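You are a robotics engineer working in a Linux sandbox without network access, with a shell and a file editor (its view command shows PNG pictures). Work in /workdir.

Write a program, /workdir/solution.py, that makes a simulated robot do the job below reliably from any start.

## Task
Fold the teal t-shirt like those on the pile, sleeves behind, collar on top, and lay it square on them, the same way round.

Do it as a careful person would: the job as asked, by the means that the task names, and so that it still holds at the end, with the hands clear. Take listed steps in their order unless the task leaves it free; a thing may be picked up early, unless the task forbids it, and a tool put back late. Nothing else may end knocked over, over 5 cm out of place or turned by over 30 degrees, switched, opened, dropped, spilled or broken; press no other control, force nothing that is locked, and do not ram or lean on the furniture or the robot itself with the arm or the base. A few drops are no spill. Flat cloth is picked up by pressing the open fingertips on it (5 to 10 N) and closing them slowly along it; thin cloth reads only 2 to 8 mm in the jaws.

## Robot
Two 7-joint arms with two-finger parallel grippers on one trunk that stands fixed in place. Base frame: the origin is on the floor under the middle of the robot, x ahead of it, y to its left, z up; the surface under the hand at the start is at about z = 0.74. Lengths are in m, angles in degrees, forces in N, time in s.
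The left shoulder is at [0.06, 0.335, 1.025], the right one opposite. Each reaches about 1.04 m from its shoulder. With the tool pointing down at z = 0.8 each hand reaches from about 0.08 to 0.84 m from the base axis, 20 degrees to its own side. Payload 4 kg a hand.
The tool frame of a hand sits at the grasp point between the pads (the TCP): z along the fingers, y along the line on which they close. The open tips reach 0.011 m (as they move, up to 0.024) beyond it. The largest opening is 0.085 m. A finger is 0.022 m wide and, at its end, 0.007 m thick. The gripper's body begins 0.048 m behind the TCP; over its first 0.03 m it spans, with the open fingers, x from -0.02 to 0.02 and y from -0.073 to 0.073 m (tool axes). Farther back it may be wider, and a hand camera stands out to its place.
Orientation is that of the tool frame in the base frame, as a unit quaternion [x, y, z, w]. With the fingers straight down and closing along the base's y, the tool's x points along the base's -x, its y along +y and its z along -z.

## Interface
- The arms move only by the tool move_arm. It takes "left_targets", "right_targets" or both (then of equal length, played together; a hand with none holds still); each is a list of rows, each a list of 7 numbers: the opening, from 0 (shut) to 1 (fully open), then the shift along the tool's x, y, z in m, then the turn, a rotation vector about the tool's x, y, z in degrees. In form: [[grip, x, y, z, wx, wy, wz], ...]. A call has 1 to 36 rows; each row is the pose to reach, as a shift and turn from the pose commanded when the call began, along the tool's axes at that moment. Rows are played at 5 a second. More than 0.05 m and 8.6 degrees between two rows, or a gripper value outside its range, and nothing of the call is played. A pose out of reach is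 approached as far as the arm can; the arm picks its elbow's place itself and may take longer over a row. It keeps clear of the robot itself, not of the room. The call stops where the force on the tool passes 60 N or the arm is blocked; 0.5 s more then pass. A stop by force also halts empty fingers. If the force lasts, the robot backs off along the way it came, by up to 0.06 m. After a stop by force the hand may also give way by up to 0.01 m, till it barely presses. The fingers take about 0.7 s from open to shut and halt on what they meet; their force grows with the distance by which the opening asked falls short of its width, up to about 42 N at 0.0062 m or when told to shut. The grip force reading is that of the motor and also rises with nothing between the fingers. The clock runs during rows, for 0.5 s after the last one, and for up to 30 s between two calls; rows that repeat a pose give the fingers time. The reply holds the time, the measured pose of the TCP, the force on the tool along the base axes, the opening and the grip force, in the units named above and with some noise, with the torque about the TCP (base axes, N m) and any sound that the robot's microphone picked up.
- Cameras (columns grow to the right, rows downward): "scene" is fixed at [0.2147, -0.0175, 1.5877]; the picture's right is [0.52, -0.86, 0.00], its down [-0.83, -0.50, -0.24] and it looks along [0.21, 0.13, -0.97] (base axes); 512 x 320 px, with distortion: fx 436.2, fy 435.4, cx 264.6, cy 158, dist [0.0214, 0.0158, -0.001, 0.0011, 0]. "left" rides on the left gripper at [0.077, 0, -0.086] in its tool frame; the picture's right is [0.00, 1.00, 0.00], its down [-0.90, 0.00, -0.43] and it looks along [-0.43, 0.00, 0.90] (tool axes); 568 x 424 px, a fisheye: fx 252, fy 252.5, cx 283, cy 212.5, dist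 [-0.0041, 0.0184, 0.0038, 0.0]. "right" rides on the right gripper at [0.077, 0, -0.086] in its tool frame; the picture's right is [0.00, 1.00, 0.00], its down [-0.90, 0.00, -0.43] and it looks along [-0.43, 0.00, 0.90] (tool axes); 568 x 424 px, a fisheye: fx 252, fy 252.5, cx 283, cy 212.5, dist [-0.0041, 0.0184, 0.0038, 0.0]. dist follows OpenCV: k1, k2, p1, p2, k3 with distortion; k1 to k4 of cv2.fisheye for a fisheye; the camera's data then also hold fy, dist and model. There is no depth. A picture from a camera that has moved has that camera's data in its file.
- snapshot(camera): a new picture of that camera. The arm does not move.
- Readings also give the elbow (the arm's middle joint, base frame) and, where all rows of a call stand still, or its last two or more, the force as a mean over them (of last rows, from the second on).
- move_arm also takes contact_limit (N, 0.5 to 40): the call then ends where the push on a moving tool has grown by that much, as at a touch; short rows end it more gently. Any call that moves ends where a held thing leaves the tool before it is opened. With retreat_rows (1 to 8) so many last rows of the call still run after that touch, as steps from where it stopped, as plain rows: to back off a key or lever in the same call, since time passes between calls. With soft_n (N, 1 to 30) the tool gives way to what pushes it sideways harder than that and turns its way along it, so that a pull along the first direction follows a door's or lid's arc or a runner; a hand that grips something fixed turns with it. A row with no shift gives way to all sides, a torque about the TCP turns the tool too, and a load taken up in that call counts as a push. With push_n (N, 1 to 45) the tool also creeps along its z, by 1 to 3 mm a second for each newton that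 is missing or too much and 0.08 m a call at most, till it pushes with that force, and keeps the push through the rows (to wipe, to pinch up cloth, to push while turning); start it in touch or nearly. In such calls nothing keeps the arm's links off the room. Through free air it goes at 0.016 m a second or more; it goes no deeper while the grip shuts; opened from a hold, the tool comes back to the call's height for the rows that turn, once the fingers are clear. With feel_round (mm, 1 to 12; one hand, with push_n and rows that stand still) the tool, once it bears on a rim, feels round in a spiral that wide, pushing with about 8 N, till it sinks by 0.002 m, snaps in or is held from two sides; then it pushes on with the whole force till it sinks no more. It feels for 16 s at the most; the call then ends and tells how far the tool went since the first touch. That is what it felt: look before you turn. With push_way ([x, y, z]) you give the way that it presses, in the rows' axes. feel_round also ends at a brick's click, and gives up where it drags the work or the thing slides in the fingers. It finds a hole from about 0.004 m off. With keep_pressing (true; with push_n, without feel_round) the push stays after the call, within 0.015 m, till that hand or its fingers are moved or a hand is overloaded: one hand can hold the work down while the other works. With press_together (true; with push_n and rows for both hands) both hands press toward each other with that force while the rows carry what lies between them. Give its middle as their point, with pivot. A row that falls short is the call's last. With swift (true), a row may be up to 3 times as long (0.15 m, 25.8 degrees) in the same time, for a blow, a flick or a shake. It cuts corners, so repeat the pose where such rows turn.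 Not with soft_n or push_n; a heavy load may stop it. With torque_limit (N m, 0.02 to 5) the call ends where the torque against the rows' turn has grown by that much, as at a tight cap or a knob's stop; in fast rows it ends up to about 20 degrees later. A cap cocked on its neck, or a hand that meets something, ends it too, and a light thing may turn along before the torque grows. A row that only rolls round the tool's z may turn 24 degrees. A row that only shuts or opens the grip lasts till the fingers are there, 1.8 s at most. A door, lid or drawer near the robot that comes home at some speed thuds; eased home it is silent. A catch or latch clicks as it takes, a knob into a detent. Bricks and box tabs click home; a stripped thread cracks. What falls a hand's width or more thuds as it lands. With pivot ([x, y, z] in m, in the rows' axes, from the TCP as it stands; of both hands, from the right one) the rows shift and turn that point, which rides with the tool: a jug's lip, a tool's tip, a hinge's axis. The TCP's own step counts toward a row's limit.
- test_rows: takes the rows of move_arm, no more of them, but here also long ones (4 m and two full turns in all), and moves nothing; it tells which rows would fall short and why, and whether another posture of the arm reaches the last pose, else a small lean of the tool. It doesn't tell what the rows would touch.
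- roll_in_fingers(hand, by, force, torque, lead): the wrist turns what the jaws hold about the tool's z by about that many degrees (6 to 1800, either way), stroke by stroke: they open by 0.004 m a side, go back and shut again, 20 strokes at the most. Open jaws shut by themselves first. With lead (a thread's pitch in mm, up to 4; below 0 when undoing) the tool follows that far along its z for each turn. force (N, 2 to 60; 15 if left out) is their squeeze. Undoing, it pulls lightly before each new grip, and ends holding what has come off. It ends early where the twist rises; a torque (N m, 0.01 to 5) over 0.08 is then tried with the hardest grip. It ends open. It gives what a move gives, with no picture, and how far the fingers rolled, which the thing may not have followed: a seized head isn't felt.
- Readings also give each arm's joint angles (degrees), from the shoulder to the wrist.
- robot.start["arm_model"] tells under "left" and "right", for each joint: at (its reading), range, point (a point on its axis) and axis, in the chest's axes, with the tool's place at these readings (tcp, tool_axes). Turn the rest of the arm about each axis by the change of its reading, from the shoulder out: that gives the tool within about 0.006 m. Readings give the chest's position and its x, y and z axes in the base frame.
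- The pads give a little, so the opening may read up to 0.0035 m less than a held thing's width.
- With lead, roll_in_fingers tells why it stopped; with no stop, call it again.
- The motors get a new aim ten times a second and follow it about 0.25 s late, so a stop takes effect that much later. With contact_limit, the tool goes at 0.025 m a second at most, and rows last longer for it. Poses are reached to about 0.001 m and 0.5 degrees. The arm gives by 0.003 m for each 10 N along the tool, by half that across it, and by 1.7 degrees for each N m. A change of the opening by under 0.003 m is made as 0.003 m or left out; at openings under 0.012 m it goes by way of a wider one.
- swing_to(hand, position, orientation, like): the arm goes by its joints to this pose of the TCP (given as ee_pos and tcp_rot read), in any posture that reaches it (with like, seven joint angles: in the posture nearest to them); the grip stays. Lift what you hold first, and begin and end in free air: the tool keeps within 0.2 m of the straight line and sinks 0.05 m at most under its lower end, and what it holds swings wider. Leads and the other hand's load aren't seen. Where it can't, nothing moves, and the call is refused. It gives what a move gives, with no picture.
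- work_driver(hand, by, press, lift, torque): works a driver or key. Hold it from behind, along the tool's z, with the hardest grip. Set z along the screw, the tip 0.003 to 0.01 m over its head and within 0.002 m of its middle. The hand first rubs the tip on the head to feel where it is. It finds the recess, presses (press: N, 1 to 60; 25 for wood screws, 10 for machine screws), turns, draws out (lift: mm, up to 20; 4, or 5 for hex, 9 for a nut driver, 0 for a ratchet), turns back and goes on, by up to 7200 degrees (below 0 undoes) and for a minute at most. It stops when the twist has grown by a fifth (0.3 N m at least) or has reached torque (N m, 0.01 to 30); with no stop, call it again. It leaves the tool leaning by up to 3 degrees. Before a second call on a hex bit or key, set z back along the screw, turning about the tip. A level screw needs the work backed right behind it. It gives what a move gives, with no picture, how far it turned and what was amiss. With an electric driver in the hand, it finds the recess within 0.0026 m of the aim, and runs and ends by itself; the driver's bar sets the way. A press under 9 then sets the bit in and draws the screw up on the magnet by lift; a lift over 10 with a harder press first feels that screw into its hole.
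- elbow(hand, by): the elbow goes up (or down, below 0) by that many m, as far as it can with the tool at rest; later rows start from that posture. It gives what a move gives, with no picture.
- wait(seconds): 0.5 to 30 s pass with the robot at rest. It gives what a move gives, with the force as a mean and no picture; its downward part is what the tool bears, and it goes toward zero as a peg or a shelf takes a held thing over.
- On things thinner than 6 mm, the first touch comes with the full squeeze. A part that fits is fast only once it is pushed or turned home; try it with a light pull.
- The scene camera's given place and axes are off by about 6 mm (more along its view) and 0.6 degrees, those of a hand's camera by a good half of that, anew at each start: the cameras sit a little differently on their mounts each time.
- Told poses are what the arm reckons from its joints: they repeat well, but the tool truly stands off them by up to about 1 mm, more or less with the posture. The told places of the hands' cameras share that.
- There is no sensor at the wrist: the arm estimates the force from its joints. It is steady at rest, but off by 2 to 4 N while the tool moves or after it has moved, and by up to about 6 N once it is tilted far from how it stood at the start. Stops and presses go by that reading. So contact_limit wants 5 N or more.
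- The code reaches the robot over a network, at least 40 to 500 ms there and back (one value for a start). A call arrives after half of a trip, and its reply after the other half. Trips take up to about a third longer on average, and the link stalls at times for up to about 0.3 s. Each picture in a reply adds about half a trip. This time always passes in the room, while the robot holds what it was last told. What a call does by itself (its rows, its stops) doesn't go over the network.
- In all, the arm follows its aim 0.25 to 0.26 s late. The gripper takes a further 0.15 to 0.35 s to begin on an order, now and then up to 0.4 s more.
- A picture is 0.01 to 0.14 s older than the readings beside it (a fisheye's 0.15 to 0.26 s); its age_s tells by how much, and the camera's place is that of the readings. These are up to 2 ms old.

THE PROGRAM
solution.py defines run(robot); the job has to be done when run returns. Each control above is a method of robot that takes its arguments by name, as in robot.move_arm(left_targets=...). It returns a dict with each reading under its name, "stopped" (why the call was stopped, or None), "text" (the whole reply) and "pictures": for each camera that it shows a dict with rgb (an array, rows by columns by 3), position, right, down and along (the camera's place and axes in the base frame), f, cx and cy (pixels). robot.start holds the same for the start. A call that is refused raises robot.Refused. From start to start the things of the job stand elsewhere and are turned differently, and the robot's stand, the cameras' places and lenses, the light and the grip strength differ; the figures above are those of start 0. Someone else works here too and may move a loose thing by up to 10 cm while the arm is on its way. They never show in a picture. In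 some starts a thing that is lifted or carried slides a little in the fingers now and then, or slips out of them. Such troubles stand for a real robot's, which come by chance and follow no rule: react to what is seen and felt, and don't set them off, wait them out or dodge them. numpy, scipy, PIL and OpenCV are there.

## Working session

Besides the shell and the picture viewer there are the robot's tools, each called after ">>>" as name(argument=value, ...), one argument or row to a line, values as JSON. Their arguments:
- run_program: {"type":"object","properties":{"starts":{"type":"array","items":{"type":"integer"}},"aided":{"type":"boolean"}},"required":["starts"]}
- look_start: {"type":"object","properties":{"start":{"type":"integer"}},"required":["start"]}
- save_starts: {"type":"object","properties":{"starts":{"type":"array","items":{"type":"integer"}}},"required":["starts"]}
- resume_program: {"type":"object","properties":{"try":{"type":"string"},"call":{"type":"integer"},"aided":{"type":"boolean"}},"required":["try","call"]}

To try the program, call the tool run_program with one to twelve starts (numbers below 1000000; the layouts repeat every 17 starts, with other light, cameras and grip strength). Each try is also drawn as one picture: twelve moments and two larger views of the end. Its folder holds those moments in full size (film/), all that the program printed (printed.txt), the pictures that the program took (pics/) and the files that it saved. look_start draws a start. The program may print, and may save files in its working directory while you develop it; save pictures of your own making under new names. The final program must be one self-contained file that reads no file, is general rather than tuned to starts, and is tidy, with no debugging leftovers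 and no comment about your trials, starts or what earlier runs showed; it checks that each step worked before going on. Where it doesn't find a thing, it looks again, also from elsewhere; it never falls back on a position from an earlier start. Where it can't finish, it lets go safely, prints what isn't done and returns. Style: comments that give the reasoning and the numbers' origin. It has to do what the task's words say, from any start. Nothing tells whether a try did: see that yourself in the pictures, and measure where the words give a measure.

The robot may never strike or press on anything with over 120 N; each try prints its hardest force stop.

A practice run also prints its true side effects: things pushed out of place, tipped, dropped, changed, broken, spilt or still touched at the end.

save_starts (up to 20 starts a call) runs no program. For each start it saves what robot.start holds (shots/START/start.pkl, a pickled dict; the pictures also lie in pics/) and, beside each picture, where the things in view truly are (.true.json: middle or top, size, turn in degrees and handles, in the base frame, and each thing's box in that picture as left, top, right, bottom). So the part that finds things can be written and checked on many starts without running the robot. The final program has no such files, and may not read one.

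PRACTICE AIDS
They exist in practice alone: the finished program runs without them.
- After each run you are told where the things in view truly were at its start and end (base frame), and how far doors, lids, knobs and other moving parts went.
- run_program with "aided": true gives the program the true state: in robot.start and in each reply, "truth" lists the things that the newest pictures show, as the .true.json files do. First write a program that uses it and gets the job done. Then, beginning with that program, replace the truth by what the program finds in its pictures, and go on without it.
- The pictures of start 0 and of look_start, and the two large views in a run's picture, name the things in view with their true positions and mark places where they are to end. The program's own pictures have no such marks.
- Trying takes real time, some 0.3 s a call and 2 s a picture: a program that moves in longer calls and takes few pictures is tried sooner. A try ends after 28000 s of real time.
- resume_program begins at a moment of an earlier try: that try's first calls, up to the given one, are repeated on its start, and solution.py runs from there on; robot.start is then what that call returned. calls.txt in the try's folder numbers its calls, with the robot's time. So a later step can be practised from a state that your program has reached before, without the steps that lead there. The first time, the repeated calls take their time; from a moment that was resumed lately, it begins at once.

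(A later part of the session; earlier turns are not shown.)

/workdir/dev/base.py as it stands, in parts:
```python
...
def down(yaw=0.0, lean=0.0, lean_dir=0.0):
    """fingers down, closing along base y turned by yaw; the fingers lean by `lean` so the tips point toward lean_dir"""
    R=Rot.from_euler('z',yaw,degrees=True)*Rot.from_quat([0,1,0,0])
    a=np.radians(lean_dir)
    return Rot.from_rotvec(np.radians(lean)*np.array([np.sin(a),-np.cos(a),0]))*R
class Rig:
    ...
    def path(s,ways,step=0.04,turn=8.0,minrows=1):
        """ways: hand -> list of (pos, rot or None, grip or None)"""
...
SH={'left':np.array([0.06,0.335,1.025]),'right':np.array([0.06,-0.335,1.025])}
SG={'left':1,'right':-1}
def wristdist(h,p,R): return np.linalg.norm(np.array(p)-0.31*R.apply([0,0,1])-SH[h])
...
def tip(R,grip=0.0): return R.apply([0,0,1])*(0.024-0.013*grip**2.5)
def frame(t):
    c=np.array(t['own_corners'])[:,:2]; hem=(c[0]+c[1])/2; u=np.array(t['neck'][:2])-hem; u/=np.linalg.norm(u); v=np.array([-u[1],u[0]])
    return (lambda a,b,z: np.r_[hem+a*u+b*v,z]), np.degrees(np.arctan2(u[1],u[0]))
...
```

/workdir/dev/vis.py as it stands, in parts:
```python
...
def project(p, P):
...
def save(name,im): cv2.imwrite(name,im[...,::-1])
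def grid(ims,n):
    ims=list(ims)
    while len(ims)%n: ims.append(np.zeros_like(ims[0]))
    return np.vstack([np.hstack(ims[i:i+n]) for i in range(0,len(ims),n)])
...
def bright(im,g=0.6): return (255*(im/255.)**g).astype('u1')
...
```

```bash
cd /workdir; python3 - <<'E'
import sys; sys.path.insert(0,'/workdir/dev')
from vis import *
def local(p,o,yaw,z,u0,u1,v0,v1,res=0.001):
    a=np.radians(yaw); U,V=np.meshgrid(np.arange(u1,u0,-res),np.arange(v1,v0,-res),indexing='ij')
    P=np.stack([o[0]+U*np.cos(a)-V*np.sin(a),o[1]+U*np.sin(a)+V*np.cos(a),np.full_like(U,z)],-1)
    x,y,ok=project(p,P); x[~ok]=-10
    return cv2.remap(p['rgb'],x.astype('f4'),y.astype('f4'),cv2.INTER_LINEAR)
A=[];B=[];stats=[]
for i in range(17):
    s=pickle.load(open(f'/workdir/shots/{i}/start.pkl','rb')); T=json.load(open(f'/workdir/shots/{i}/pics/000_right.true.json'))['things']
    t=T[0]; c=np.array(t['own_corners'])[:,:2]; hem=(c[0]+c[1])/2; d=np.array(t['neck'][:2])-hem; yaw=np.degrees(np.arctan2(d[1],d[0]))
    for cam in ('left','right','scene'): A.append(local(s['pictures'][cam],hem,yaw,0.743,-0.02,0.48,-0.28,0.28))
    t=T[1]; B.append(local(s['pictures']['right'],t['centre'],t['yaw']+90,0.778,-0.125,0.125,-0.14,0.14,0.0005))
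    for cam in ('left','right'):
        im=local(s['pictures'][cam],hem,yaw,0.743,-0.02,0.48,-0.28,0.28)
        stats.append((np.median(im[300:400,200:360].reshape(-1,3),0),np.median(im[300:400,40:90].reshape(-1,3),0)))
a=np.median(A,0).astype('u1'); b=np.median(B,0).astype('u1')
m=((a[...,1].astype(int)-a[...,0])/(a[...,1].astype(int)+a[...,0]+10)>0.1).astype('u1')
c=max(cv2.findContours(m,0,1)[0],key=len); q=cv2.approxPolyDP(c,2.5,True)[:,0]
print([(round(0.48-y*0.001,3),round(0.28-x*0.001,3)) for x,y in q.tolist()])
m=((b[...,1].astype(int)-b[...,0])/(b[...,1].astype(int)+b[...,0]+10)>0.1).astype('u1')
c=max(cv2.findContours(m,0,1)[0],key=len); q=cv2.approxPolyDP(c,4,True)[:,0]
print([(round(0.125-y*0.0005,3),round(0.14-x*0.0005,3)) for x,y in q.tolist()])
print([(list(map(int,x)),list(map(int,y))) for x,y in stats[::2]])
save('/workdir/dev/a.png',np.hstack([bright(a[:500,:560]),bright(b[:500,:560])]))
E
```

```text
[(0.338, -0.254), (0.359, -0.225), (0.4, -0.146), (0.398, -0.142), (0.403, -0.142), (0.403, -0.134), (0.416, -0.109), (0.427, -0.075), (0.436, -0.067), (0.428, -0.064), (0.438, -0.056), (0.44, -0.062), (0.428, -0.011), (0.43, 0.027), (0.439, 0.053), (0.428, 0.067), (0.429, 0.075), (0.378, 0.191), (0.371, 0.196), (0.364, 0.216), (0.344, 0.246), (0.334, 0.254), (0.324, 0.251), (0.254, 0.206), (0.251, 0.194), (0.26, 0.173), (0.258, 0.164), (0.047, 0.163), (0.017, 0.166), (0.001, 0.163), (-0.002, 0.13), (0.001, 0.116), (0.002, -0.161), (0.006, -0.164), (0.256, -0.165), (0.262, -0.171), (0.249, -0.202), (0.331, -0.255)]
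[(0.091, 0.091), (0.087, 0.095), (0.074, 0.097), (0.0, 0.097), (0.051, 0.099), (-0.036, 0.099), (-0.074, 0.102), (-0.086, 0.098), (-0.088, 0.092), (-0.092, 0.091), (-0.097, 0.083), (-0.105, 0.078), (-0.109, 0.054), (-0.105, 0.061), (-0.104, 0.058), (-0.089, 0.056), (-0.083, 0.049), (-0.082, 0.005), (-0.078, 0.004), (-0.078, 0.009), (-0.052, 0.024), (-0.052, 0.027), (-0.044, 0.029), (-0.034, 0.039), (-0.016, 0.043), (0.0, 0.035), (0.01, 0.024), (0.015, 0.001), (0.011, -0.005), (0.011, -0.014), (0.003, -0.029), (-0.02, -0.036), (-0.039, -0.029), (-0.049, -0.019), (-0.071, -0.007), (-0.076, -0.002), (-0.079, -0.003), (-0.082, 0.003), (-0.083, -0.003), (-0.086, -0.003), (-0.083, -0.009), (-0.083, -0.051), (-0.089, -0.058), (-0.099, -0.056), (-0.101, -0.059), (-0.103, -0.053), (-0.102, -0.065), (-0.106, -0.061), (-0.105, -0.068), (-0.1, -0.07), (-0.096, -0.079), (-0.08, -0.083), (-0.015, -0.088), (0.038, -0.084), (0.08, -0.084), (0.084, -0.08), (0.085, -0.083), (0.096, -0.053), (0.104, -0.043), (0.098, -0.018), (0.096, 0.013), (0.097, 0.039), (0.106, 0.056)]
[([67, 100, 87], [221, 194, 161]), ([52, 79, 67], [194, 171, 138]), ([46, 72, 63], [163, 150, 120]), ([64, 101, 90], [215, 199, 167]), ([62, 98, 83], [211, 192, 154]), ([61, 89, 72], [204, 174, 136]), ([56, 85, 72], [190, 167, 134]), ([58, 87, 70], [190, 166, 125]), ([59, 87, 70], [198, 169, 131]), ([55, 85, 73], [202, 178, 144]), ([40, 63, 52], [156, 137, 105]), ([57, 81, 66], [199, 169, 132]), ([54, 77, 63], [172, 145, 109]), ([51, 75, 62], [195, 167, 129]), ([52, 83, 78], [174, 159, 141]), ([58, 84, 70], [149, 134, 103]), ([46, 77, 69], [168, 159, 132])]
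```

View /workdir/dev/a.png

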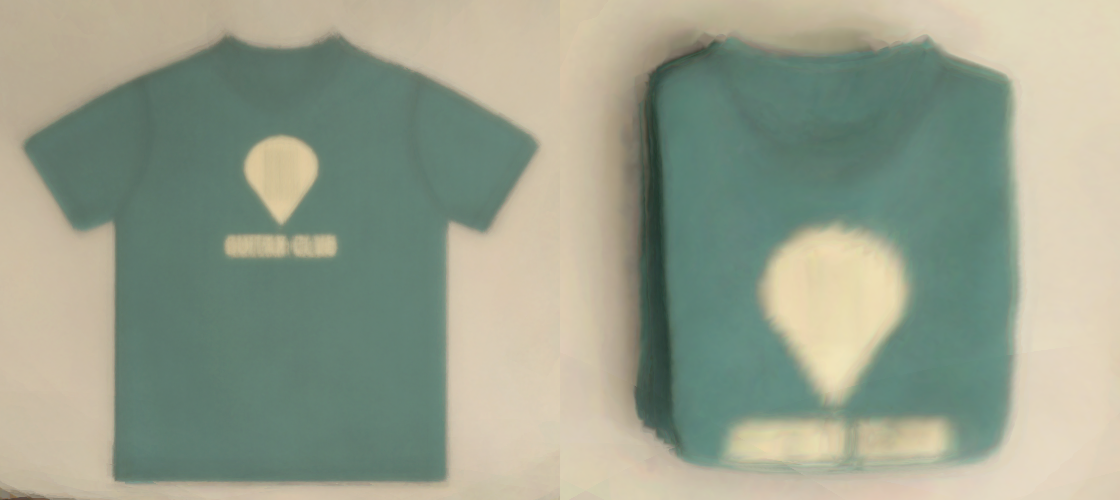

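```bash
cd /workdir; cat > dev/kin.py <<'E'
import sys; sys.path.insert(0,'/workdir/dev')
from base import *
import json
M=pickle.load(open('/workdir/shots/0/start.pkl','rb'))['arm_model']
def fk(h,q):
    m=M[h]; R=Rot.identity(); t=np.zeros(3); pts=[]; ax=[]
    for a0,p,a,qi in zip(m['at'],m['point'],m['axis'],q):
        P=R.apply(p)+t; A=R.apply(a); A/=np.linalg.norm(A); pts.append(P+[0,0,1.025]); ax.append(A)
        r=Rot.from_rotvec(np.radians(qi-a0)*A); R=r*R; t=r.apply(t-P)+P
    return R.apply(m['tcp'])+t+[0,0,1.025], R*Rot.from_matrix(np.array(m['tool_axes']).T), np.array(pts), np.array(ax)
def ik(h,p,R,q,swivel=0):
    """swivel: elbow angle outward from straight up, about the shoulder-wrist line"""
    q=np.array(q,float)
    def res(q):
        P,Rr,pts,_=fk(h,q); n=pts[5]-pts[1]; n/=np.linalg.norm(n); e=pts[3]-pts[1]
        side=np.cross([0,0,1],n); side/=np.linalg.norm(side); up=np.cross(n,side)
        return np.r_[P-p,0.3*(Rr*R.inv()).as_rotvec(),0.1*(np.arctan2(SG[h]*e@side,e@up)-np.radians(swivel))]
    from scipy.optimize import least_squares
    r=least_squares(res,q,x_scale=30); return r.x,np.abs(r.fun).max(),fk(h,r.x)[2][3]
if __name__=='__main__':
    np.set_printoptions(precision=2,suppress=True,linewidth=200)
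    for k in (14,0,6,4,3,7,12,9):
        t=json.load(open(f'/workdir/shots/{k}/pics/000_right.true.json'))['things'][1]; py=t['yaw']+90
        a=np.radians(py); u=np.array([np.cos(a),np.sin(a)]); v=np.array([-u[1],u[0]])
        Q=lambda a,b,z: np.r_[np.array(t['centre'][:2])+a*u+b*v,z]
        for a,z in ((0.135,1.02),(-0.1,0.8)):
            p=Q(a,0.055,z); d=p-SH['left']; rad=np.degrees(np.arctan2(d[1],d[0]))
            for ln in range(10,70,2):
                R=down(py-90,ln,rad)
                if wristdist('left',p-tip(R),R)<0.70: break
            print(k,py,a,'lean',ln,*[ (lambda r:(r[0][4:].round(),r[2]))(ik('left',p-tip(R),R,[40,60,0,60,0,50,-140],s)) for s in (0,-40)])
E
python3 dev/kin.py
```

```text
14 31.0 0.135 lean 26 (array([  -2.,   66., -172.]), array([0.25, 0.09, 1.31])) (array([ -44.,   72., -156.]), array([0.2 , 0.03, 1.28]))
14 31.0 -0.1 lean 16 (array([  -2.,   59., -189.]), array([ 0.2 , -0.03,  1.2 ])) (array([ -46.,   65., -173.]), array([ 0.12, -0.06,  1.18]))
0 28.0 0.135 lean 20 (array([  -2.,   72., -170.]), array([0.24, 0.1 , 1.32])) (array([ -42.,   78., -154.]), array([0.19, 0.03, 1.3 ]))
0 28.0 -0.1 lean 10 (array([  -2.,   62., -188.]), array([ 0.18, -0.02,  1.23])) (array([ -45.,   69., -170.]), array([ 0.1 , -0.05,  1.2 ]))
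6 19.0 0.135 lean 42 (array([  -2.,   46., -161.]), array([0.26, 0.07, 1.28])) (array([ -51.,   53., -142.]), array([0.21, 0.01, 1.26]))
6 19.0 -0.1 lean 26 (array([  -2.,   46., -176.]), array([ 0.2 , -0.03,  1.2 ])) (array([ -51.,   53., -157.]), array([ 0.12, -0.06,  1.17]))
4 12.0 0.135 lean 38 (array([  -2.,   50., -155.]), array([0.25, 0.07, 1.29])) (array([ -49.,   57., -137.]), array([0.19, 0.01, 1.27]))
4 12.0 -0.1 lean 16 (array([  -2.,   60., -171.]), array([ 0.19, -0.03,  1.2 ])) (array([ -46.,   66., -156.]), array([ 0.12, -0.06,  1.17]))
3 -3.0 0.135 lean 44 (array([  -2.,   43., -141.]), array([0.26, 0.06, 1.28])) (array([ -52.,   50., -122.]), array([0.2 , 0.  , 1.25]))
3 -3.0 -0.1 lean 14 (array([  -2.,   60., -155.]), array([ 0.2 , -0.02,  1.21])) (array([ -46.,   67., -139.]), array([ 0.12, -0.06,  1.18]))
7 -12.0 0.135 lean 50 (array([  -3.,   34., -134.]), array([0.25, 0.04, 1.27])) (array([ -57.,   42., -111.]), array([ 0.19, -0.01,  1.24]))
7 -12.0 -0.1 lean 14 (array([  -2.,   61., -147.]), array([ 0.2 , -0.03,  1.2 ])) (array([ -45.,   68., -131.]), array([ 0.12, -0.06,  1.18]))
12 -32.0 0.135 lean 46 (array([  -3.,   40., -113.]), array([0.25, 0.05, 1.28])) (array([-54.,  47., -92.]), array([ 0.19, -0.  ,  1.25]))
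12 -32.0 -0.1 lean 10 (array([  -1.,   54., -121.]), array([0.21, 0.02, 1.27])) (array([-47.,  63., -96.]), array([ 0.11, -0.04,  1.23]))
9 15.0 0.135 lean 30 (array([  -2.,   61., -163.]), array([0.23, 0.06, 1.3 ])) (array([ -45.,   67., -146.]), array([0.16, 0.01, 1.28]))
9 15.0 -0.1 lean 14 (array([  -2.,   61., -180.]), array([ 0.16, -0.04,  1.21])) (array([ -46.,   67., -163.]), array([ 0.08, -0.06,  1.18]))
```

```bash
cd /workdir; mkdir -p src; cat > src/a_head.py <<'E'
import cv2
import numpy as np
from scipy.ndimage import map_coordinates
from scipy.optimize import minimize
from scipy.spatial.transform import Rotation

HANDS = ("left", "right")
SIDE = {"left": 1, "right": -1}
UP = np.array([0.0, 0.0, 1.0])
TABLE_Z = 0.74

# The shirt, measured in top-down pictures: u runs from the middle of the hem to the collar, v to
# the shirt's left in the picture.  Each list is the half with v >= 0.
OUTLINE = [(0, 0), (0, 0.166), (0.260, 0.167), (0.248, 0.206), (0.334, 0.257), (0.404, 0.140),
           (0.432, 0.070), (0.446, 0.053), (0.434, 0.028), (0.431, 0)]
EMBLEM = [(0.255, 0), (0.292, 0.029), (0.312, 0.037), (0.331, 0.032), (0.343, 0.017), (0.346, 0)]
LETTERING = [(0.224, 0), (0.224, 0.055), (0.246, 0.055), (0.246, 0)]
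E
cat > src/b_vision.py <<'E'


# ---------------------------------------------------------------------------------- seeing

class Frame:
    """A level frame: an origin (x, y) and the heading of its u axis in degrees."""

    def __init__(self, x, y, yaw):
        self.origin = np.array([x, y], float)
        self.yaw = float((yaw + 180) % 360 - 180)
        self.u = np.array([np.cos(np.radians(yaw)), np.sin(np.radians(yaw))])
        self.v = np.array([-self.u[1], self.u[0]])

    def xy(self, u, v):
        return self.origin + np.multiply.outer(u, self.u) + np.multiply.outer(v, self.v)

    def at(self, u, v, z):
        return np.append(self.xy(u, v), z)

    def local(self, xy):
        d = np.asarray(xy)[..., :2] - self.origin
        return np.stack([d @ self.u, d @ self.v], -1)

    def moved(self, u=0.0, v=0.0, turn=0.0):
        return Frame(*self.xy(u, v), self.yaw + turn)

    def gap(self, other, u=0.33):
        """How far the other frame's points lie from this one's, at worst, near the chest."""
        return max(np.linalg.norm(self.xy(a, 0.0) - other.xy(a, 0.0)) for a in (u - 0.11, u + 0.11))


def project(pic, points):
    """Pixel columns and rows of points of the base frame, and which of them the lens sees."""
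    d = points - np.asarray(pic["position"], np.float32)
    x, y, z = (d @ np.asarray(pic[k], np.float32) for k in ("right", "down", "along"))
    k = [float(c) for c in pic["dist"]]
    if pic["model"] == "fisheye":
        r = np.hypot(x, y) + 1e-9
        t = np.arctan2(r, z)
        t2 = t * t
        scale = t * (1 + t2 * (k[0] + t2 * (k[1] + t2 * (k[2] + t2 * k[3])))) / r
        a, b, seen = x * scale, y * scale, t < 1.08      # the image circle darkens beyond this
    else:
        x, y, seen = x / np.maximum(z, 0.05), y / np.maximum(z, 0.05), z > 0.05
        r2 = x * x + y * y
        scale = 1 + r2 * (k[0] + r2 * (k[1] + r2 * k[4]))
        a = x * scale + 2 * k[2] * x * y + k[3] * (r2 + 2 * x * x)
        b = y * scale + k[2] * (r2 + 2 * y * y) + 2 * k[3] * x * y
    return pic["f"] * a + pic["cx"], pic["fy"] * b + pic["cy"], seen


def table_colour(rgb):
    """The table fills most of the bright part of any picture; it serves as the white point."""
    pixels = rgb[::4, ::4].reshape(-1, 3).astype(np.float32)
    red = pixels[:, 0]
    return np.maximum(np.median(pixels[red > 0.7 * np.percentile(red, 95)], axis=0), 1.0)


def classify(rgb):
    """Per pixel: +1 teal, -1 something light (table, print), 0 dark and so unknown (fingers)."""
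    image = cv2.GaussianBlur(rgb.astype(np.float32), (0, 0), 0.8) / table_colour(rgb)
    red, cool = image[..., 0], np.minimum(image[..., 1], image[..., 2])
    # Against the table's colour teal is about (0.29, 0.48, 0.50): a tint of 0.22, and 0.065 in
    # a pixel that is half table.  Grey things and green without blue come to about 0.
    tint = (cool - red) / (cool + red + 0.1)
    light = np.clip((red - 0.42) / 0.12, 0, 1)
    teal = np.clip((tint - 0.11 + 0.045 * light) / 0.08 + 0.5, 0, 1)
    return (teal - (1 - teal) * light).astype(np.float32)


class TopView:
    """What some pictures show of a level plane: +1 teal, -1 not teal, 0 not seen."""

    CELL = 0.002
    LOW, HIGH = np.array([0.10, -0.85]), np.array([0.94, 0.60])    # what the arms can work in

    def __init__(self, pictures, z):
        x, y = (np.arange(a, b, self.CELL, dtype=np.float32) for a, b in zip(self.LOW, self.HIGH))
        points = np.stack(np.broadcast_arrays(x[:, None], y[None, :], np.float32(z)), -1)
        total = weight = 0.0
        for pic in pictures:
            col, row, seen = project(pic, points)
            col[~seen] = -9
            value = cv2.remap(pic["class"], col.astype(np.float32), row.astype(np.float32),
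                              cv2.INTER_LINEAR)
            # A near, steep view counts for more than a far, grazing one.
            ray = points - np.asarray(pic["position"], np.float32)
            worth = np.abs(ray[..., 2]) / (ray * ray).sum(-1) ** 1.5
            total = total + worth * value
            weight = weight + worth * (np.abs(value) > 0.02)
        self.map = (total / (weight + 1e-6)).astype(np.float32)
        self.soft = cv2.GaussianBlur(self.map, (0, 0), 1.2)

    def sample(self, xy):
        cells = np.moveaxis((xy - self.LOW) / self.CELL, -1, 0)
        return map_coordinates(self.soft, cells, order=1)


class Pattern:
    """How the shirt's front looks once all beyond the given limits is folded away."""

    CELL = 0.002

    def __init__(self, left=1.0, right=1.0, start=0.0):
        u, v = np.meshgrid(np.arange(-0.03, 0.48, self.CELL), np.arange(-0.29, 0.29, self.CELL),
                           indexing="ij")

        def filled(half):
            corners = np.array(half + [(a, -b) for a, b in half[::-1]])
            cells = (corners - [u[0, 0], v[0, 0]])[:, ::-1] / self.CELL
            return cv2.fillPoly(np.zeros(u.shape, np.uint8), [np.int32(np.round(cells * 16))], 1,
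                                shift=4) > 0

        def depth(mask):
            return cv2.distanceTransform(np.uint8(mask), cv2.DIST_L2, 3) * self.CELL

        cloth = filled(OUTLINE) & (v < left) & (v > -right) & (u > start)
        emblem = filled(EMBLEM)
        teal = cloth & ~emblem
        # Only bands of 12 mm on both sides of each border count, so every border weighs the same.
        sign = 1.0 * (teal & (depth(teal) <= 0.012)) - (~teal & (depth(~teal) <= 0.012))
        sign[filled(LETTERING)] = 0                      # thin letters: neither teal nor light
        keep = (sign != 0) & (np.add(*np.indices(u.shape)) % 2 == 0)
        self.u, self.v, self.sign = u[keep], v[keep], sign[keep]
        self.on_emblem = emblem[keep]
        self.middle = (start + 0.44) / 2

    def agreement(self, view, frame):
        return view.sample(frame.xy(self.u, self.v)) * self.sign

    def score(self, view, frame):
        """The share of the seen border that fits (1 all, 0 chance), and the share that is seen."""
        value = self.agreement(view, frame)
        seen = np.abs(value).sum() + 1e-6
        return value.sum() / seen, seen / len(value)

    def refine(self, view, frame):
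        def pose(p):                                     # mm, mm and degrees, about the middle
            return frame.moved(self.middle + p[0] / 1000, p[1] / 1000, p[2]).moved(-self.middle)

        best = minimize(lambda p: -self.agreement(view, pose(p)).mean(), np.zeros(3),
                        method="Nelder-Mead",
                        options=dict(initial_simplex=np.vstack([np.zeros(3), np.diag([5, 5, 2.0])]),
                                     xatol=0.1, fatol=1e-4))
        return pose(best.x)

    def find(self, view, near=None, within=0.15, turn=30, avoid=None):
        """The best place in the view: anywhere, or near a frame; never on the cells to avoid."""
        step, half = 3 * view.CELL, 62
        image = view.map if avoid is None else np.where(avoid, np.minimum(view.map, 0), view.map)
        image = cv2.blur(image, (3, 3))[::3, ::3]
        allowed = np.ones(image.shape, bool)
        yaws = np.arange(-180, 180, 5.0)
        if near is not None:
            cells = np.moveaxis(np.indices(image.shape), 0, -1) * step + view.LOW
            allowed = np.linalg.norm(cells - near.xy(self.middle, 0.0), axis=-1) <= within
            yaws = near.yaw + np.arange(-turn, turn + 1, 5.0)
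        best = (-np.inf, None)
        for yaw in yaws:
            offsets = Frame(0, 0, yaw).xy(self.u - self.middle, self.v)
            kernel = np.zeros((2 * half + 1, 2 * half + 1), np.float32)
            np.add.at(kernel, tuple(np.round(offsets / step).astype(int).T + half), self.sign)
            match = cv2.filter2D(image, -1, kernel, borderType=cv2.BORDER_CONSTANT)
            match[~allowed] = -np.inf
            cell = np.unravel_index(np.argmax(match), match.shape)
            if match[cell] > best[0]:
                best = (match[cell], Frame(*(view.LOW + step * np.array(cell)), yaw))
        return self.refine(view, best[1].moved(-self.middle))


def covered(frame, u_range, v_range):
    """The cells of a top view that lie in a rectangle of a frame."""
    corners = np.array([frame.xy(u_range[i], v_range[j]) for i, j in ((0, 0), (0, 1), (1, 1), (1, 0))])
    shape = [len(np.arange(a, b, TopView.CELL)) for a, b in zip(TopView.LOW, TopView.HIGH)]
    cells = np.int32((corners - TopView.LOW)[:, ::-1] / TopView.CELL)
    return cv2.fillPoly(np.zeros(shape, np.uint8), [cells], 1) > 0


def first_light(values, places):
    """Along each row of samples, the place of the first that is not teal (nan if none)."""
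    light = values < -0.05
    return np.where(light.any(-1), places[np.argmax(light, -1)], np.nan)


def side_edge(view, frame, side, stations):
    """How far the cloth reaches to one side of the centre line at each station along it."""
    out = np.arange(0.062, 0.30, 0.001)                  # begins beside the print
    u, v = np.meshgrid(stations, side * out, indexing="ij")
    return first_light(view.sample(frame.xy(u, v)), out)
E
cat > dev/tv.py <<'E'
import sys,time; sys.path.insert(0,'/workdir/dev')
import vis, pickle, json
exec(open('/workdir/src/a_head.py').read()+open('/workdir/src/b_vision.py').read())
flat=Pattern(); fold=Pattern(0.088,0.088,0.222)
ims=[]
for i in range(17):
    s=pickle.load(open(f'/workdir/shots/{i}/start.pkl','rb')); T=json.load(open(f'/workdir/shots/{i}/pics/000_right.true.json'))['things']
    t=T[0]; c=np.array(t['own_corners'])[:,:2]; hem=(c[0]+c[1])/2; d=np.array(t['neck'][:2])-hem; tr=Frame(*hem,np.degrees(np.arctan2(d[1],d[0])))
    t0=time.time()
    P=[dict(s['pictures'][c],**{'class':classify(s['pictures'][c]['rgb'])}) for c in ('left','right')]
    V=TopView(P,0.743); t1=time.time(); f=flat.find(V); t2=time.time()
    V2=TopView(P[1:],0.779); p=fold.find(V2,avoid=covered(f,(0.1,0.45),(-0.15,0.15)))
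    tp=Frame(*T[1]['centre'][:2],T[1]['yaw']+90)
    print(i,(tr.local(f.xy(0.22,0.))*1000-[220,0]).round(1),round(f.yaw-tr.yaw,1),np.round(flat.score(V,f),2),'pile',(tp.local(p.xy(0.332,0.))*1000).round(1),round(p.yaw-tp.yaw,1),np.round(fold.score(V2,p),2),'t %.2f %.2f'%(t1-t0,t2-t1))
    if i in(0,2,5,8,11,15): ims.append(np.repeat(np.uint8(127+127*V.map[::-1,::-1])[...,None],3,2))
vis.save('/workdir/dev/a.png',cv2.resize(vis.grid(ims,3),None,fx=0.7,fy=0.7,interpolation=cv2.INTER_AREA))
E
python3 dev/tv.py
```

```text
0 [ -77.6 -139.4] -5.6 [  0.98 161.9 ] pile [ -4.7 227.4] -122.5 [  0.94 323.64] t 0.07 0.20
1 [-252.6 -831.4] 149.4 [  0.62 356.22] pile [ 104.7 -105.3] -22.5 [  0.73 539.6 ] t 0.04 0.19
2 [ -99.7 -657. ] 132.3 [  0.73 159.6 ] pile [-41.7 201.8] -11.2 [  0.71 280.72] t 0.03 0.19
3 [  49.  -624.3] -112.7 [  0.62 107.32] pile [50.5 15.1] 0.6 [  0.85 252.37] t 0.03 0.20
4 [-416.  -496.3] 105.8 [  0.75 111.6 ] pile [-6.1 21.1] -0.8 [  0.77 469.2 ] t 0.03 0.19
5 [-217.6 -547.3] 83.0 [  0.9  130.29] pile [-18.3   9.3] 1.7 [  0.82 478.15] t 0.03 0.19
6 [  63.2 -569.5] 84.4 [ 0.83 92.62] pile [-7.9 30.5] -1.1 [  0.88 521.09] t 0.03 0.20
7 [ -19.  -653.3] 48.0 [  0.83 136.98] pile [-21.7  23.5] 0.7 [  0.88 425.09] t 0.03 0.23
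8 [-167.4 -614.7] -127.8 [  0.79 114.92] pile [ 4.5 50.3] -121.1 [  0.83 289.06] t 0.03 0.23
9 [ 10.2 261.9] -13.0 [  0.93 126.61] pile [-5.7  6.5] -180.6 [  0.64 407.16] t 0.03 0.22
10 [-30.5  63.7] -5.3 [ 0.97 74.01] pile [-13.7  18.5] 0.0 [  0.75 232.81] t 0.04 0.22
11 [-191.2 -438.2] -46.8 [  0.62 182.22] pile [-37.6   4.4] 4.1 [  0.87 275.12] t 0.03 0.23
12 [ -34.1 -471.2] -35.8 [ 0.82 98.87] pile [27.6 25.1] 1.0 [  0.83 383.48] t 0.03 0.23
13 [  24.9 -624.2] -67.0 [ 0.74 76.84] pile [11.4 38.1] -92.5 [  0.84 232.5 ] t 0.03 0.22
14 [ -60.2 -113.1] 2.4 [ 0.91 98.43] pile [110.  471.2] 60.6 [  0.93 201.05] t 0.03 0.23
15 [-90.3 -25.3] -11.1 [  0.76 115.05] pile [-146.9   50.4] -89.0 [  0.77 242.07] t 0.03 0.23
16 [ -15.9 -512.6] -5.4 [  0.76 171.62] pile [-8.5 14.2] -0.9 [  0.75 271.81] t 0.03 0.22
```

View /workdir/dev/a.png

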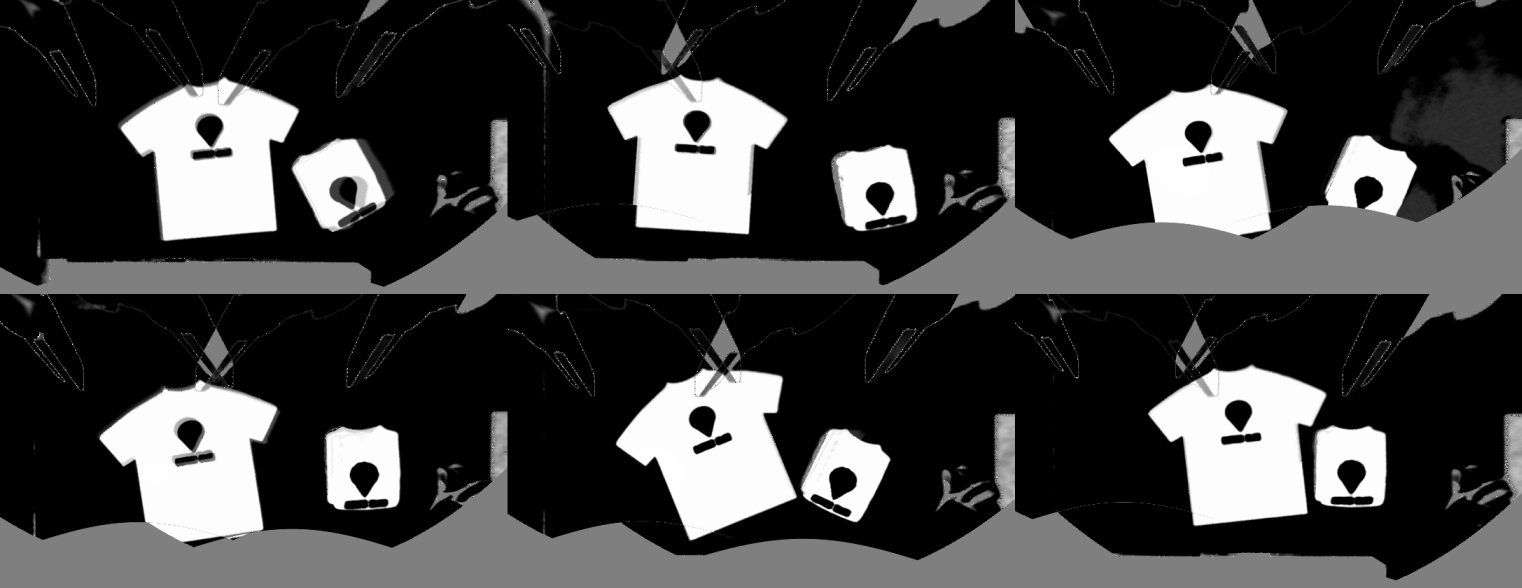

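```bash
cd /workdir; python3 - <<'E'
import re
s=open('src/b_vision.py').read()
old=s[s.index('def classify'):s.index('class TopView')]
new='''def classify(rgb):
    """Two layers: how teal and how light (table, print) each pixel is.  Dark pixels, such as the
    fingers, are neither: what lies behind them stays unknown."""
    image = cv2.GaussianBlur(rgb.astype(np.float32), (0, 0), 0.8) / table_colour(rgb)
    red, green, blue = np.moveaxis(image, -1, 0)
    # Against the table's colour teal is about (0.29, 0.48, 0.50): a tint of 0.22, and 0.065 in
    # a pixel that is half table.  Grey comes to 0, and so does a green that lacks the blue.
    cool = np.minimum(green, blue) - 1.5 * np.maximum(0.9 * green - blue, 0)
    tint = (cool - red) / (np.abs(cool) + red + 0.1)
    light = np.clip((red - 0.52) / 0.1, 0, 1)            # the finger pads stay under 0.55
    teal = np.clip((tint - 0.11 + 0.045 * np.clip((red - 0.4) / 0.15, 0, 1)) / 0.08 + 0.5, 0, 1)
    return np.dstack([teal, (1 - teal) * light]).astype(np.float32)


'''
s=s.replace(old,new)
s=s.replace('''            value = cv2.remap(pic["class"], col.astype(np.float32), row.astype(np.float32),
                              cv2.INTER_LINEAR)
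''','''            teal, light = cv2.split(cv2.remap(pic["class"], np.float32(col), np.float32(row),
                                              cv2.INTER_LINEAR))
''')
s=s.replace('''            total = total + worth * value
            weight = weight + worth * (np.abs(value) > 0.02)
        self.map = (total / (weight + 1e-6)).astype(np.float32)
''','''            total = total + worth * (teal - light)
            weight = weight + worth * (teal + light)
            known = np.maximum(known, teal + light)
        self.map = np.float32(known * total / (weight + 1e-6))
''').replace("total = weight = 0.0","total = weight = known = 0.0")
open('src/b_vision.py','w').write(s)
E
python3 dev/tv.py
```

```text
0 [ 3.8 -2.4] 0.1 [0.93 0.75] pile [0.4 4.5] 0.5 [0.77 0.78] t 0.05 0.22
1 [-2.6 -3.7] 0.3 [0.92 0.71] pile [-6.   4.3] -0.7 [0.69 0.73] t 0.05 0.22
2 [ 2.  -2.9] -0.1 [0.92 0.77] pile [-0.7  4.3] 0.4 [0.68 0.81] t 0.04 0.22
3 [-2.  -3.5] -0.1 [0.93 0.79] pile [-6.2 -1.3] 0.5 [0.69 0.82] t 0.04 0.23
4 [-0.8 -1.3] -0.2 [0.91 0.71] pile [-3.   5.4] 0.2 [0.68 0.8 ] t 0.04 0.23
5 [ 5.4 -1.3] -0.1 [0.9  0.62] pile [-2.2  3.7] 0.5 [0.82 0.59] t 0.04 0.21
6 [-0.6 -0.3] -0.1 [0.92 0.78] pile [-4.5  8.4] 0.1 [0.62 0.81] t 0.04 0.22
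7 [-1.8 -0.9] -0.0 [0.89 0.64] pile [-3.9  2. ] 0.6 [0.69 0.78] t 0.04 0.22
8 [4.1 0.3] 0.3 [0.91 0.66] pile [0.3 5.9] 0.1 [0.73 0.81] t 0.04 0.21
9 [ 0.2 -1.6] 0.1 [0.95 0.76] pile [2.  1.9] 1.1 [0.77 0.7 ] t 0.04 0.24
10 [ 0.3 -2.5] 0.1 [0.93 0.76] pile [-0.8 -2.2] 0.1 [0.7  0.82] t 0.04 0.23
11 [-1.3  0.6] -0.1 [0.93 0.78] pile [-7.2  4.1] 0.3 [0.79 0.78] t 0.04 0.22
12 [3.7 5. ] 0.0 [0.92 0.79] pile [-6.7 14.4] -0.1 [0.72 0.77] t 0.04 0.22
13 [-0.1 -2.5] -0.1 [0.94 0.78] pile [-1.2  2.7] 0.9 [0.83 0.79] t 0.04 0.23
14 [-0.8 -1.4] 0.4 [0.94 0.65] pile [1.3 3.9] 0.4 [0.68 0.79] t 0.04 0.23
15 [-0.4 -2.2] -0.0 [0.91 0.79] pile [-6.   4.9] 1.0 [0.74 0.8 ] t 0.04 0.23
16 [ 1.  -0.5] -0.1 [0.88 0.71] pile [-3.7  0.2] 0.9 [0.74 0.71] t 0.04 0.21
```

```bash
cd /workdir; cat > src/c_motion.py <<'E'


# ---------------------------------------------------------------------------------- moving

SHOULDER = {"left": np.array([0.06, 0.335, 1.025]), "right": np.array([0.06, -0.335, 1.025])}
TIP = 0.024                  # the shut finger tips, beyond the TCP
WRIST = 0.334                # from the finger tips back to the wrist's middle (arm model)
REACH = (0.275, 0.705)       # shoulder to wrist: the elbow's range gives 0.243 to 0.735


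class Trouble(Exception):
    """A step did not work."""


def pointing_down(yaw, tilt=(0.0, 0.0)):
    """The tool straight down, closing along the base's y turned by yaw, then tilted so that the
    tips point along the level vector tilt, by its length in degrees."""
    upright = Rotation.from_euler("z", yaw, degrees=True) * Rotation.from_quat([0, 1, 0, 0])
    return Rotation.from_rotvec([tilt[1], -tilt[0], 0], degrees=True) * upright


def wrist(tip, rot):
    return np.asarray(tip) - WRIST * rot.apply(UP)


def strain(hand, tip, rot):
    """By how much the wrist would lie outside the arm's comfortable reach (m)."""
    distance = np.linalg.norm(wrist(tip, rot) - SHOULDER[hand])
    return max(REACH[0] - distance, distance - REACH[1], 0.0)


class Arms:
    """Both arms, moved along poses (finger tips, rotation, opening) given in the base frame."""

    def __init__(self, robot):
        self.robot, self.reply = robot, robot.start
        self.pose = {}
        for hand in HANDS:
            opening = self.width(hand) / 0.085
            self.pose[hand] = (*self.measured(hand), min(opening, 1.0) if opening > 0.15 else 0.0)

    def width(self, hand):
        return self.reply[hand + "_grip_width"]

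    def measured(self, hand):
        rot = Rotation.from_quat(self.reply[hand + "_tcp_rot"])
        return np.array(self.reply[hand + "_ee_pos"]) + TIP * rot.apply(UP), rot

    def rows(self, paths):
        """The poses as move_arm wants them: steps of the TCP from the pose commanded last."""
        result = {}
        for hand, path in paths.items():
            tip, rot, _ = self.pose[hand]
            back = rot.inv()
            result[hand + "_targets"] = [
                [float(g), *map(float, back.apply(p - TIP * r.apply(UP) - tip) + TIP * UP),
                 *map(float, (back * r).as_rotvec(degrees=True))] for p, r, g in path]
        return result

    def line(self, ways, step, turn):
        """Cuts the hands' ways into equally many rows.  None in a pose keeps what was before."""
        paths = {hand: [] for hand in ways}
        here = {hand: self.pose[hand] for hand in ways}
        for stops in zip(*ways.values()):
            there = {hand: tuple(old if new is None else new for old, new in zip(here[hand], stop))
                     for hand, stop in zip(ways, stops)}
            spin = {hand: (here[hand][1].inv() * there[hand][1]).as_rotvec() for hand in ways}
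            count = max(max((np.linalg.norm(there[h][0] - here[h][0])
                             + TIP * np.linalg.norm(spin[h])) / step,
                            np.degrees(np.linalg.norm(spin[h])) / turn) for h in ways)
            count = max(int(np.ceil(count)), 1)
            for hand in ways:
                (p, r, _), (q, _, g) = here[hand], there[hand]
                paths[hand] += [(p + (q - p) * t, r * Rotation.from_rotvec(spin[hand] * t), g)
                                for t in np.arange(1, count + 1) / count]
            here = there
        return paths

    def play(self, paths, **options):
        """Plays the rows.  True if the hands came to their end."""
        for first in range(0, len(next(iter(paths.values()))), 36):
            part = {hand: path[first:first + 36] for hand, path in paths.items()}
            self.reply = self.robot.move_arm(**self.rows(part), **options)
            note_reply(self.reply)
            arrived = not self.reply["stopped"]
            for hand, path in part.items():
                tip, rot = self.measured(hand)
                off = np.linalg.norm(tip - path[-1][0]), (rot.inv() * path[-1][1]).magnitude()
                exact = off[0] < 0.003 and off[1] < 0.02 and not self.reply["stopped"] and not options
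                self.pose[hand] = path[-1] if exact else (tip, rot, path[-1][2])
                arrived &= bool(options) or (off[0] < 0.012 and off[1] < 0.08)
            if not arrived:
                note("NOT ARRIVED", self.reply["text"])
                return False
        return True

    def go(self, ways, step=0.048, turn=8.4, **options):
        return self.play(self.line(ways, step, turn), **options)

    def fault(self, ways):
        """What the robot has against these ways, or None."""
        text = self.robot.test_rows(**self.rows(self.line(ways, 1.0, 90)))["text"]
        return text if "short" in text else None

    def swing(self, hand, tip, rot, like):
        self.reply = self.robot.swing_to(hand=hand, position=list(map(float, tip - TIP * rot.apply(UP))),
                                         orientation=list(map(float, rot.as_quat())), like=like)
        note_reply(self.reply)
        self.pose[hand] = (*self.measured(hand), self.pose[hand][2])

    def picture(self, camera):
        pic = dict(self.robot.snapshot(camera=camera)["pictures"][camera])
        pic["class"] = classify(pic["rgb"])
        return pic

    def pictures(self):
        return [self.picture(hand) for hand in HANDS]
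E
cat > dev/hooks.py <<'E'

_LOG = open('log.txt', 'w')
_T = {}
def note(*a):
    print(*a, file=_LOG); _LOG.flush()
def note_reply(L):
    note('  t=%.1f' % L['time_s'], *[f"| {h[0]} {np.round(L[h+'_ee_pos'],3).tolist()} F{L[h+'_ft_force']} w{L[h+'_grip_width']} g{L[h+'_gripper_force']} q{np.round(L[h+'_joint angles']).astype(int).tolist()}" for h in HANDS], L['stopped'] or '', *[l for l in L['text'].split('\n') if 'sound' in l or 'short' in l or 'left the' in l or 'slip' in l])
def note_truth(arms, tag, cam='scene'):
    r = arms.robot.snapshot(camera=cam)
    for t in r.get('truth', []):
        if t['name'] == 'teal t-shirt': note('TRUTH', tag, {k: v for k, v in t.items() if k not in ('box', 'name', 'corners')})
def which(robot):
    C=[(0.2147,-0.0175),(0.2851,0.1058),(0.1361,0.0531),(0.1525,-0.0666),(0.2414,-0.0992),(0.1611,-0.0176),(0.3028,-0.0567),(0.1724,-0.0069),(0.2238,-0.0148),(0.3022,-0.1102),(0.1875,0.0785),(0.1568,0.1204),(0.1581,0.1951),(0.2224,0.0537),(0.1363,0.0186),(0.2026,0.1772),(0.1743,-0.1619)]
    return int(np.argmin(np.linalg.norm(np.array(C)-robot.start['pictures']['scene']['position'][:2],axis=1)))
E
cat > dev/e5.py <<'E'

FLAT = Pattern()
def survey(arms, centre=(0.49, 0.03), z=1.10):
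    ways = {h: [(np.append(arms.pose[h][0][:2], max(arms.pose[h][0][2], 0.86)), None, None),
                (np.array([centre[0], centre[1] + 0.15 * SIDE[h], z]), pointing_down(0, (-8, 0)), 1.0)] for h in HANDS}
    arms.go(ways)
    return arms.pictures()

def pinch(arms, grips, opening, force, z):
    def at(h, dz):
        xy, rot = grips[h]
        low = 0.011 * abs(rot.apply([1, 0, 0])[2]) + (opening * 0.0425 + 0.004) * abs(rot.apply([0, 1, 0])[2])
        return (np.append(xy, z + dz + low), rot, opening)
    arms.go({h: [at(h, 0.06), at(h, 0.003)] for h in grips})
    seq = [opening] * 4 + list(np.linspace(opening, 0.17, P['steps'])[1:]) + [0, 0]
    arms.play({h: [(*arms.pose[h][:2], g) for g in seq] for h in grips}, push_n=force)
    note('PINCH', [(arms.width(h), arms.reply[h + '_gripper_force']) for h in grips])

def tuck(arms, shirt, side, wh, wc, H, out):
    def ridge(end, inward, height, pull=0.004):
        u, v = (0.02 - pull, wh) if end == 0 else (0.407 + pull, wc)
        return shirt.at(u, side * (v - inward), TABLE_Z + height)
    steps = [(0.01, 0.03), (H - 0.01, H - 0.016), (H - 0.025, H - 0.048), (0.03, 0.037), (-out, 0.012)]
    best = None
    for order in (HANDS, HANDS[::-1]):
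        rots, cost = {}, 0
        for end, h in enumerate(order):
            c, rots[h] = min(((abs(a) + 3000 * max(strain(h, ridge(end, *s), pointing_down(shirt.yaw, a * shirt.u)) for s in steps), pointing_down(shirt.yaw, a * shirt.u)) for a in range(-30, 41, 2)), key=lambda x: x[0])
            cost += c
        clear = 1
        for s in steps:
            near, far = (wrist(ridge(e, *s), rots[h])[:2] - SHOULDER[order[1]][:2] for e, h in enumerate(order))
            clear = min(clear, SIDE[order[0]] * (far[0] * near[1] - far[1] * near[0]) / np.linalg.norm(far))
        cost += 400 * max(0, 0.2 - clear)
        note('order', order, 'cost', round(cost), 'clear', round(clear, 3))
        if best is None or cost < best[0]: best = cost, order, rots
    _, order, rots = best
    pinch(arms, {h: (ridge(e, 0, 0, 0)[:2], rots[h]) for e, h in enumerate(order)}, 0.42, 7, TABLE_Z + 0.002)
    arms.go({h: [(ridge(e, *s), rots[h], 0.0) for s in steps[:2]] for e, h in enumerate(order)}, step=0.03)
    arms.go({h: [(ridge(e, *s), rots[h], 0.0) for s in steps[2:]] for e, h in enumerate(order)}, step=0.025)
    arms.go({h: [(None, None, 0.35), (arms.pose[h][0] + 0.06 * UP, None, None)] for h in HANDS}, step=0.02)

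def inspect(arms, pile, top):
    c = pile.xy(0.332, 0.0)
    rr = pointing_down(pile.yaw + 90, -20 * pile.v)
    cam = np.append(c, top + 0.33)
    rl = pointing_down(pile.yaw + 90, -75 * pile.v)
    up = {h: (arms.pose[h][0] + 0.06 * UP + 0.03 * SIDE[h] * np.append(pile.v, 0), None, None) for h in HANDS}
    arms.go({'left': [up['left'], (pile.at(0.30, 0.2, 0.88), pointing_down(pile.yaw + 90, -40 * pile.v), 1.0), (pile.at(0.29, 0.16, 0.795), rl, 1.0)],
             'right': [up['right'], (cam - rr.apply([0.077, 0, -0.11]), rr, 1.0), (None, None, None)]})
    note_truth(arms, 'end', 'right'); arms.picture('left')

def run(robot):
    global P
    k = which(robot); P = dict(BASE, **VAR.get(k, {})); note('START', k, P)
    arms = Arms(robot)
    pics = survey(arms)
    shirt = FLAT.find(TopView(pics, TABLE_Z + 0.003))
    top = 0.782
    fold = Pattern(0.088, 0.088, 0.222)
    pile = fold.find(TopView(pics[1:], top - 0.003), avoid=covered(shirt, (0.1, 0.45), (-0.15, 0.15)))
    note('shirt', shirt.origin, shirt.yaw, 'pile', pile.xy(0.332, 0.), pile.yaw)
    st = np.array([0.02, 0.11, 0.21, 0.31, 0.40])
    tuck(arms, shirt, 1, P['wh'], P['wc'], 0.19, 0.01)
    view = TopView(survey(arms), TABLE_Z + 0.005)
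    pat = Pattern(left=P['wc']); shirt = pat.find(view, shirt, 0.06, 10)
    note('after1', shirt.origin, shirt.yaw, pat.score(view, shirt), side_edge(view, shirt, 1, st), side_edge(view, shirt, -1, st))
    tuck(arms, shirt, -1, P['wh'], P['wc'], 0.172, 0.008)
    view = TopView(survey(arms), TABLE_Z + 0.008)
    pat = Pattern(P['wc'], P['wc']); shirt = pat.find(view, shirt, 0.06, 10)
    l, r = side_edge(view, shirt, 1, st), side_edge(view, shirt, -1, st)
    note('STRIP', shirt.origin, shirt.yaw, pat.score(view, shirt), l, r, l + r)
    note_truth(arms, 'strip')
    strip = shirt.moved(P['u3'], (l[2] - r[2]) / 2)
    V = P['V']
    def rot(f, h, a, b=0):
        return Rotation.from_rotvec(-b * np.append(f.v, 0), degrees=True) * pointing_down(f.yaw + 90, -SIDE[h] * a * f.v)
    a0 = dict(zip(HANDS, P['a0']))
    arms.go({'left': [(strip.at(0, 0.16, 0.92), rot(strip, 'left', a0['left']), P['o3'])]})
    arms.swing('right', strip.at(0, -0.16, 0.92), rot(strip, 'right', a0['right']), [0, 35, -25, 95, 15, 60, -120])
    pinch(arms, {h: (strip.xy(0., SIDE[h] * V), rot(strip, h, a0[h])) for h in HANDS}, P['o3'], P['F3'], TABLE_Z + 0.006)
    def hold(f, u, z, a=None):
        out = {}
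        for h in HANDS:
            def pose(a, b):
                R = rot(f, h, a, b)   # keep the middle of the pinched loop at the same distance
                return f.at(u, SIDE[h] * (V + P['pull'] - 0.01 * (np.sin(np.radians(a)) - np.sin(np.radians(a0[h])))), z), R, 0.0
            lo = a0[h] + P['more']
            c, a, b = min((a - lo + P['bcost'] * abs(b) + 3000 * strain(h, *pose(a, b)[:2]), a, b) for a in range(lo, 56, 3) for b in range(-30, 41, 3))
            note('   lean', h, a, b); out[h] = pose(a, b)
        return out
    def via(*ws, **kw): return arms.go({h: [w[h] for w in ws] for h in HANDS}, **kw)
    fw = P['fw']
    via({h: (arms.pose[h][0] + 0.03 * UP, None, 0.0) for h in HANDS}, hold(strip, fw, 0.93), hold(strip, fw, 1.02), step=0.03)
    note('UP', [arms.width(h) for h in HANDS]); note_truth(arms, 'up', 'right')
    f = pile.moved(0.332)
    via(hold(f, 0.135, top + 0.238), step=0.03, turn=6)
    note('OVER', [arms.width(h) for h in HANDS]); arms.pictures()
    via(hold(f, 0.125, top + 0.208), hold(f, 0.03, top + 0.128), hold(f, -0.06, top + 0.048), hold(f, -0.095, top + P['zrel']), step=0.02)
    arms.picture('right')
    U = np.append(f.u, 0)
    here = {h: arms.pose[h][0] for h in HANDS}
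    if P['rel'] == 'plain':
        arms.go({h: [(None, None, 0.22), (here[h] + 0.05 * UP - 0.005 * U, None, None)] for h in HANDS}, step=0.015)
    if P['rel'] == 'sweep':
        arms.go({h: [(None, None, 0.22), (here[h] + 0.004 * UP - 0.008 * U, None, 0.4), (here[h] + 0.006 * UP - 0.05 * U, None, None), (here[h] + 0.05 * UP - 0.05 * U, None, None)] for h in HANDS}, step=0.008)
    if P['rel'] == 'pat':
        arms.go({h: [(None, None, 0.22), (here[h] + 0.035 * UP - 0.002 * U, None, None), (here[h] + 0.035 * UP + 0.012 * U, None, 0.0), (here[h] + 0.01 * UP + 0.012 * U, None, 0.0),
                     (here[h] + 0.004 * UP - 0.012 * U, None, 0.0), (here[h] - 0.003 * UP - 0.012 * U, None, 0.0), (here[h] + 0.05 * UP - 0.012 * U, None, 0.0)] for h in HANDS}, step=0.01)
    inspect(arms, pile, top)

BASE = dict(wh=0.087, wc=0.087, V=0.058, o3=0.55, F3=8, a0=(12, 12), pull=0.001, more=0, bcost=1.0, fw=0.1, u3=0.212, steps=5, rel='plain', zrel=0.015)
VAR = {0: {}, 1: dict(rel='sweep'), 2: dict(rel='pat'), 3: dict(V=0.07, a0=(6, 6), rel='sweep'), 4: dict(V=0.07, a0=(6, 6), o3=0.42),
       5: dict(V=0.048, a0=(18, 15), rel='pat'), 6: dict(o3=0.7, rel='sweep'), 7: dict(more=15, bcost=3.0, rel='pat'), 9: dict(fw=0.0, o3=0.42, rel='sweep'),
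       11: dict(wh=0.085, wc=0.081, F3=10), 12: dict(pull=-0.004, rel='sweep'), 13: dict(V=0.07, a0=(6, 6), more=15, zrel=0.025)}
E
cat src/a_head.py dev/hooks.py src/b_vision.py src/c_motion.py dev/e5.py > solution.py; python3 -c "import solution"; rm -f log.txt
```

```text
(no output)
```

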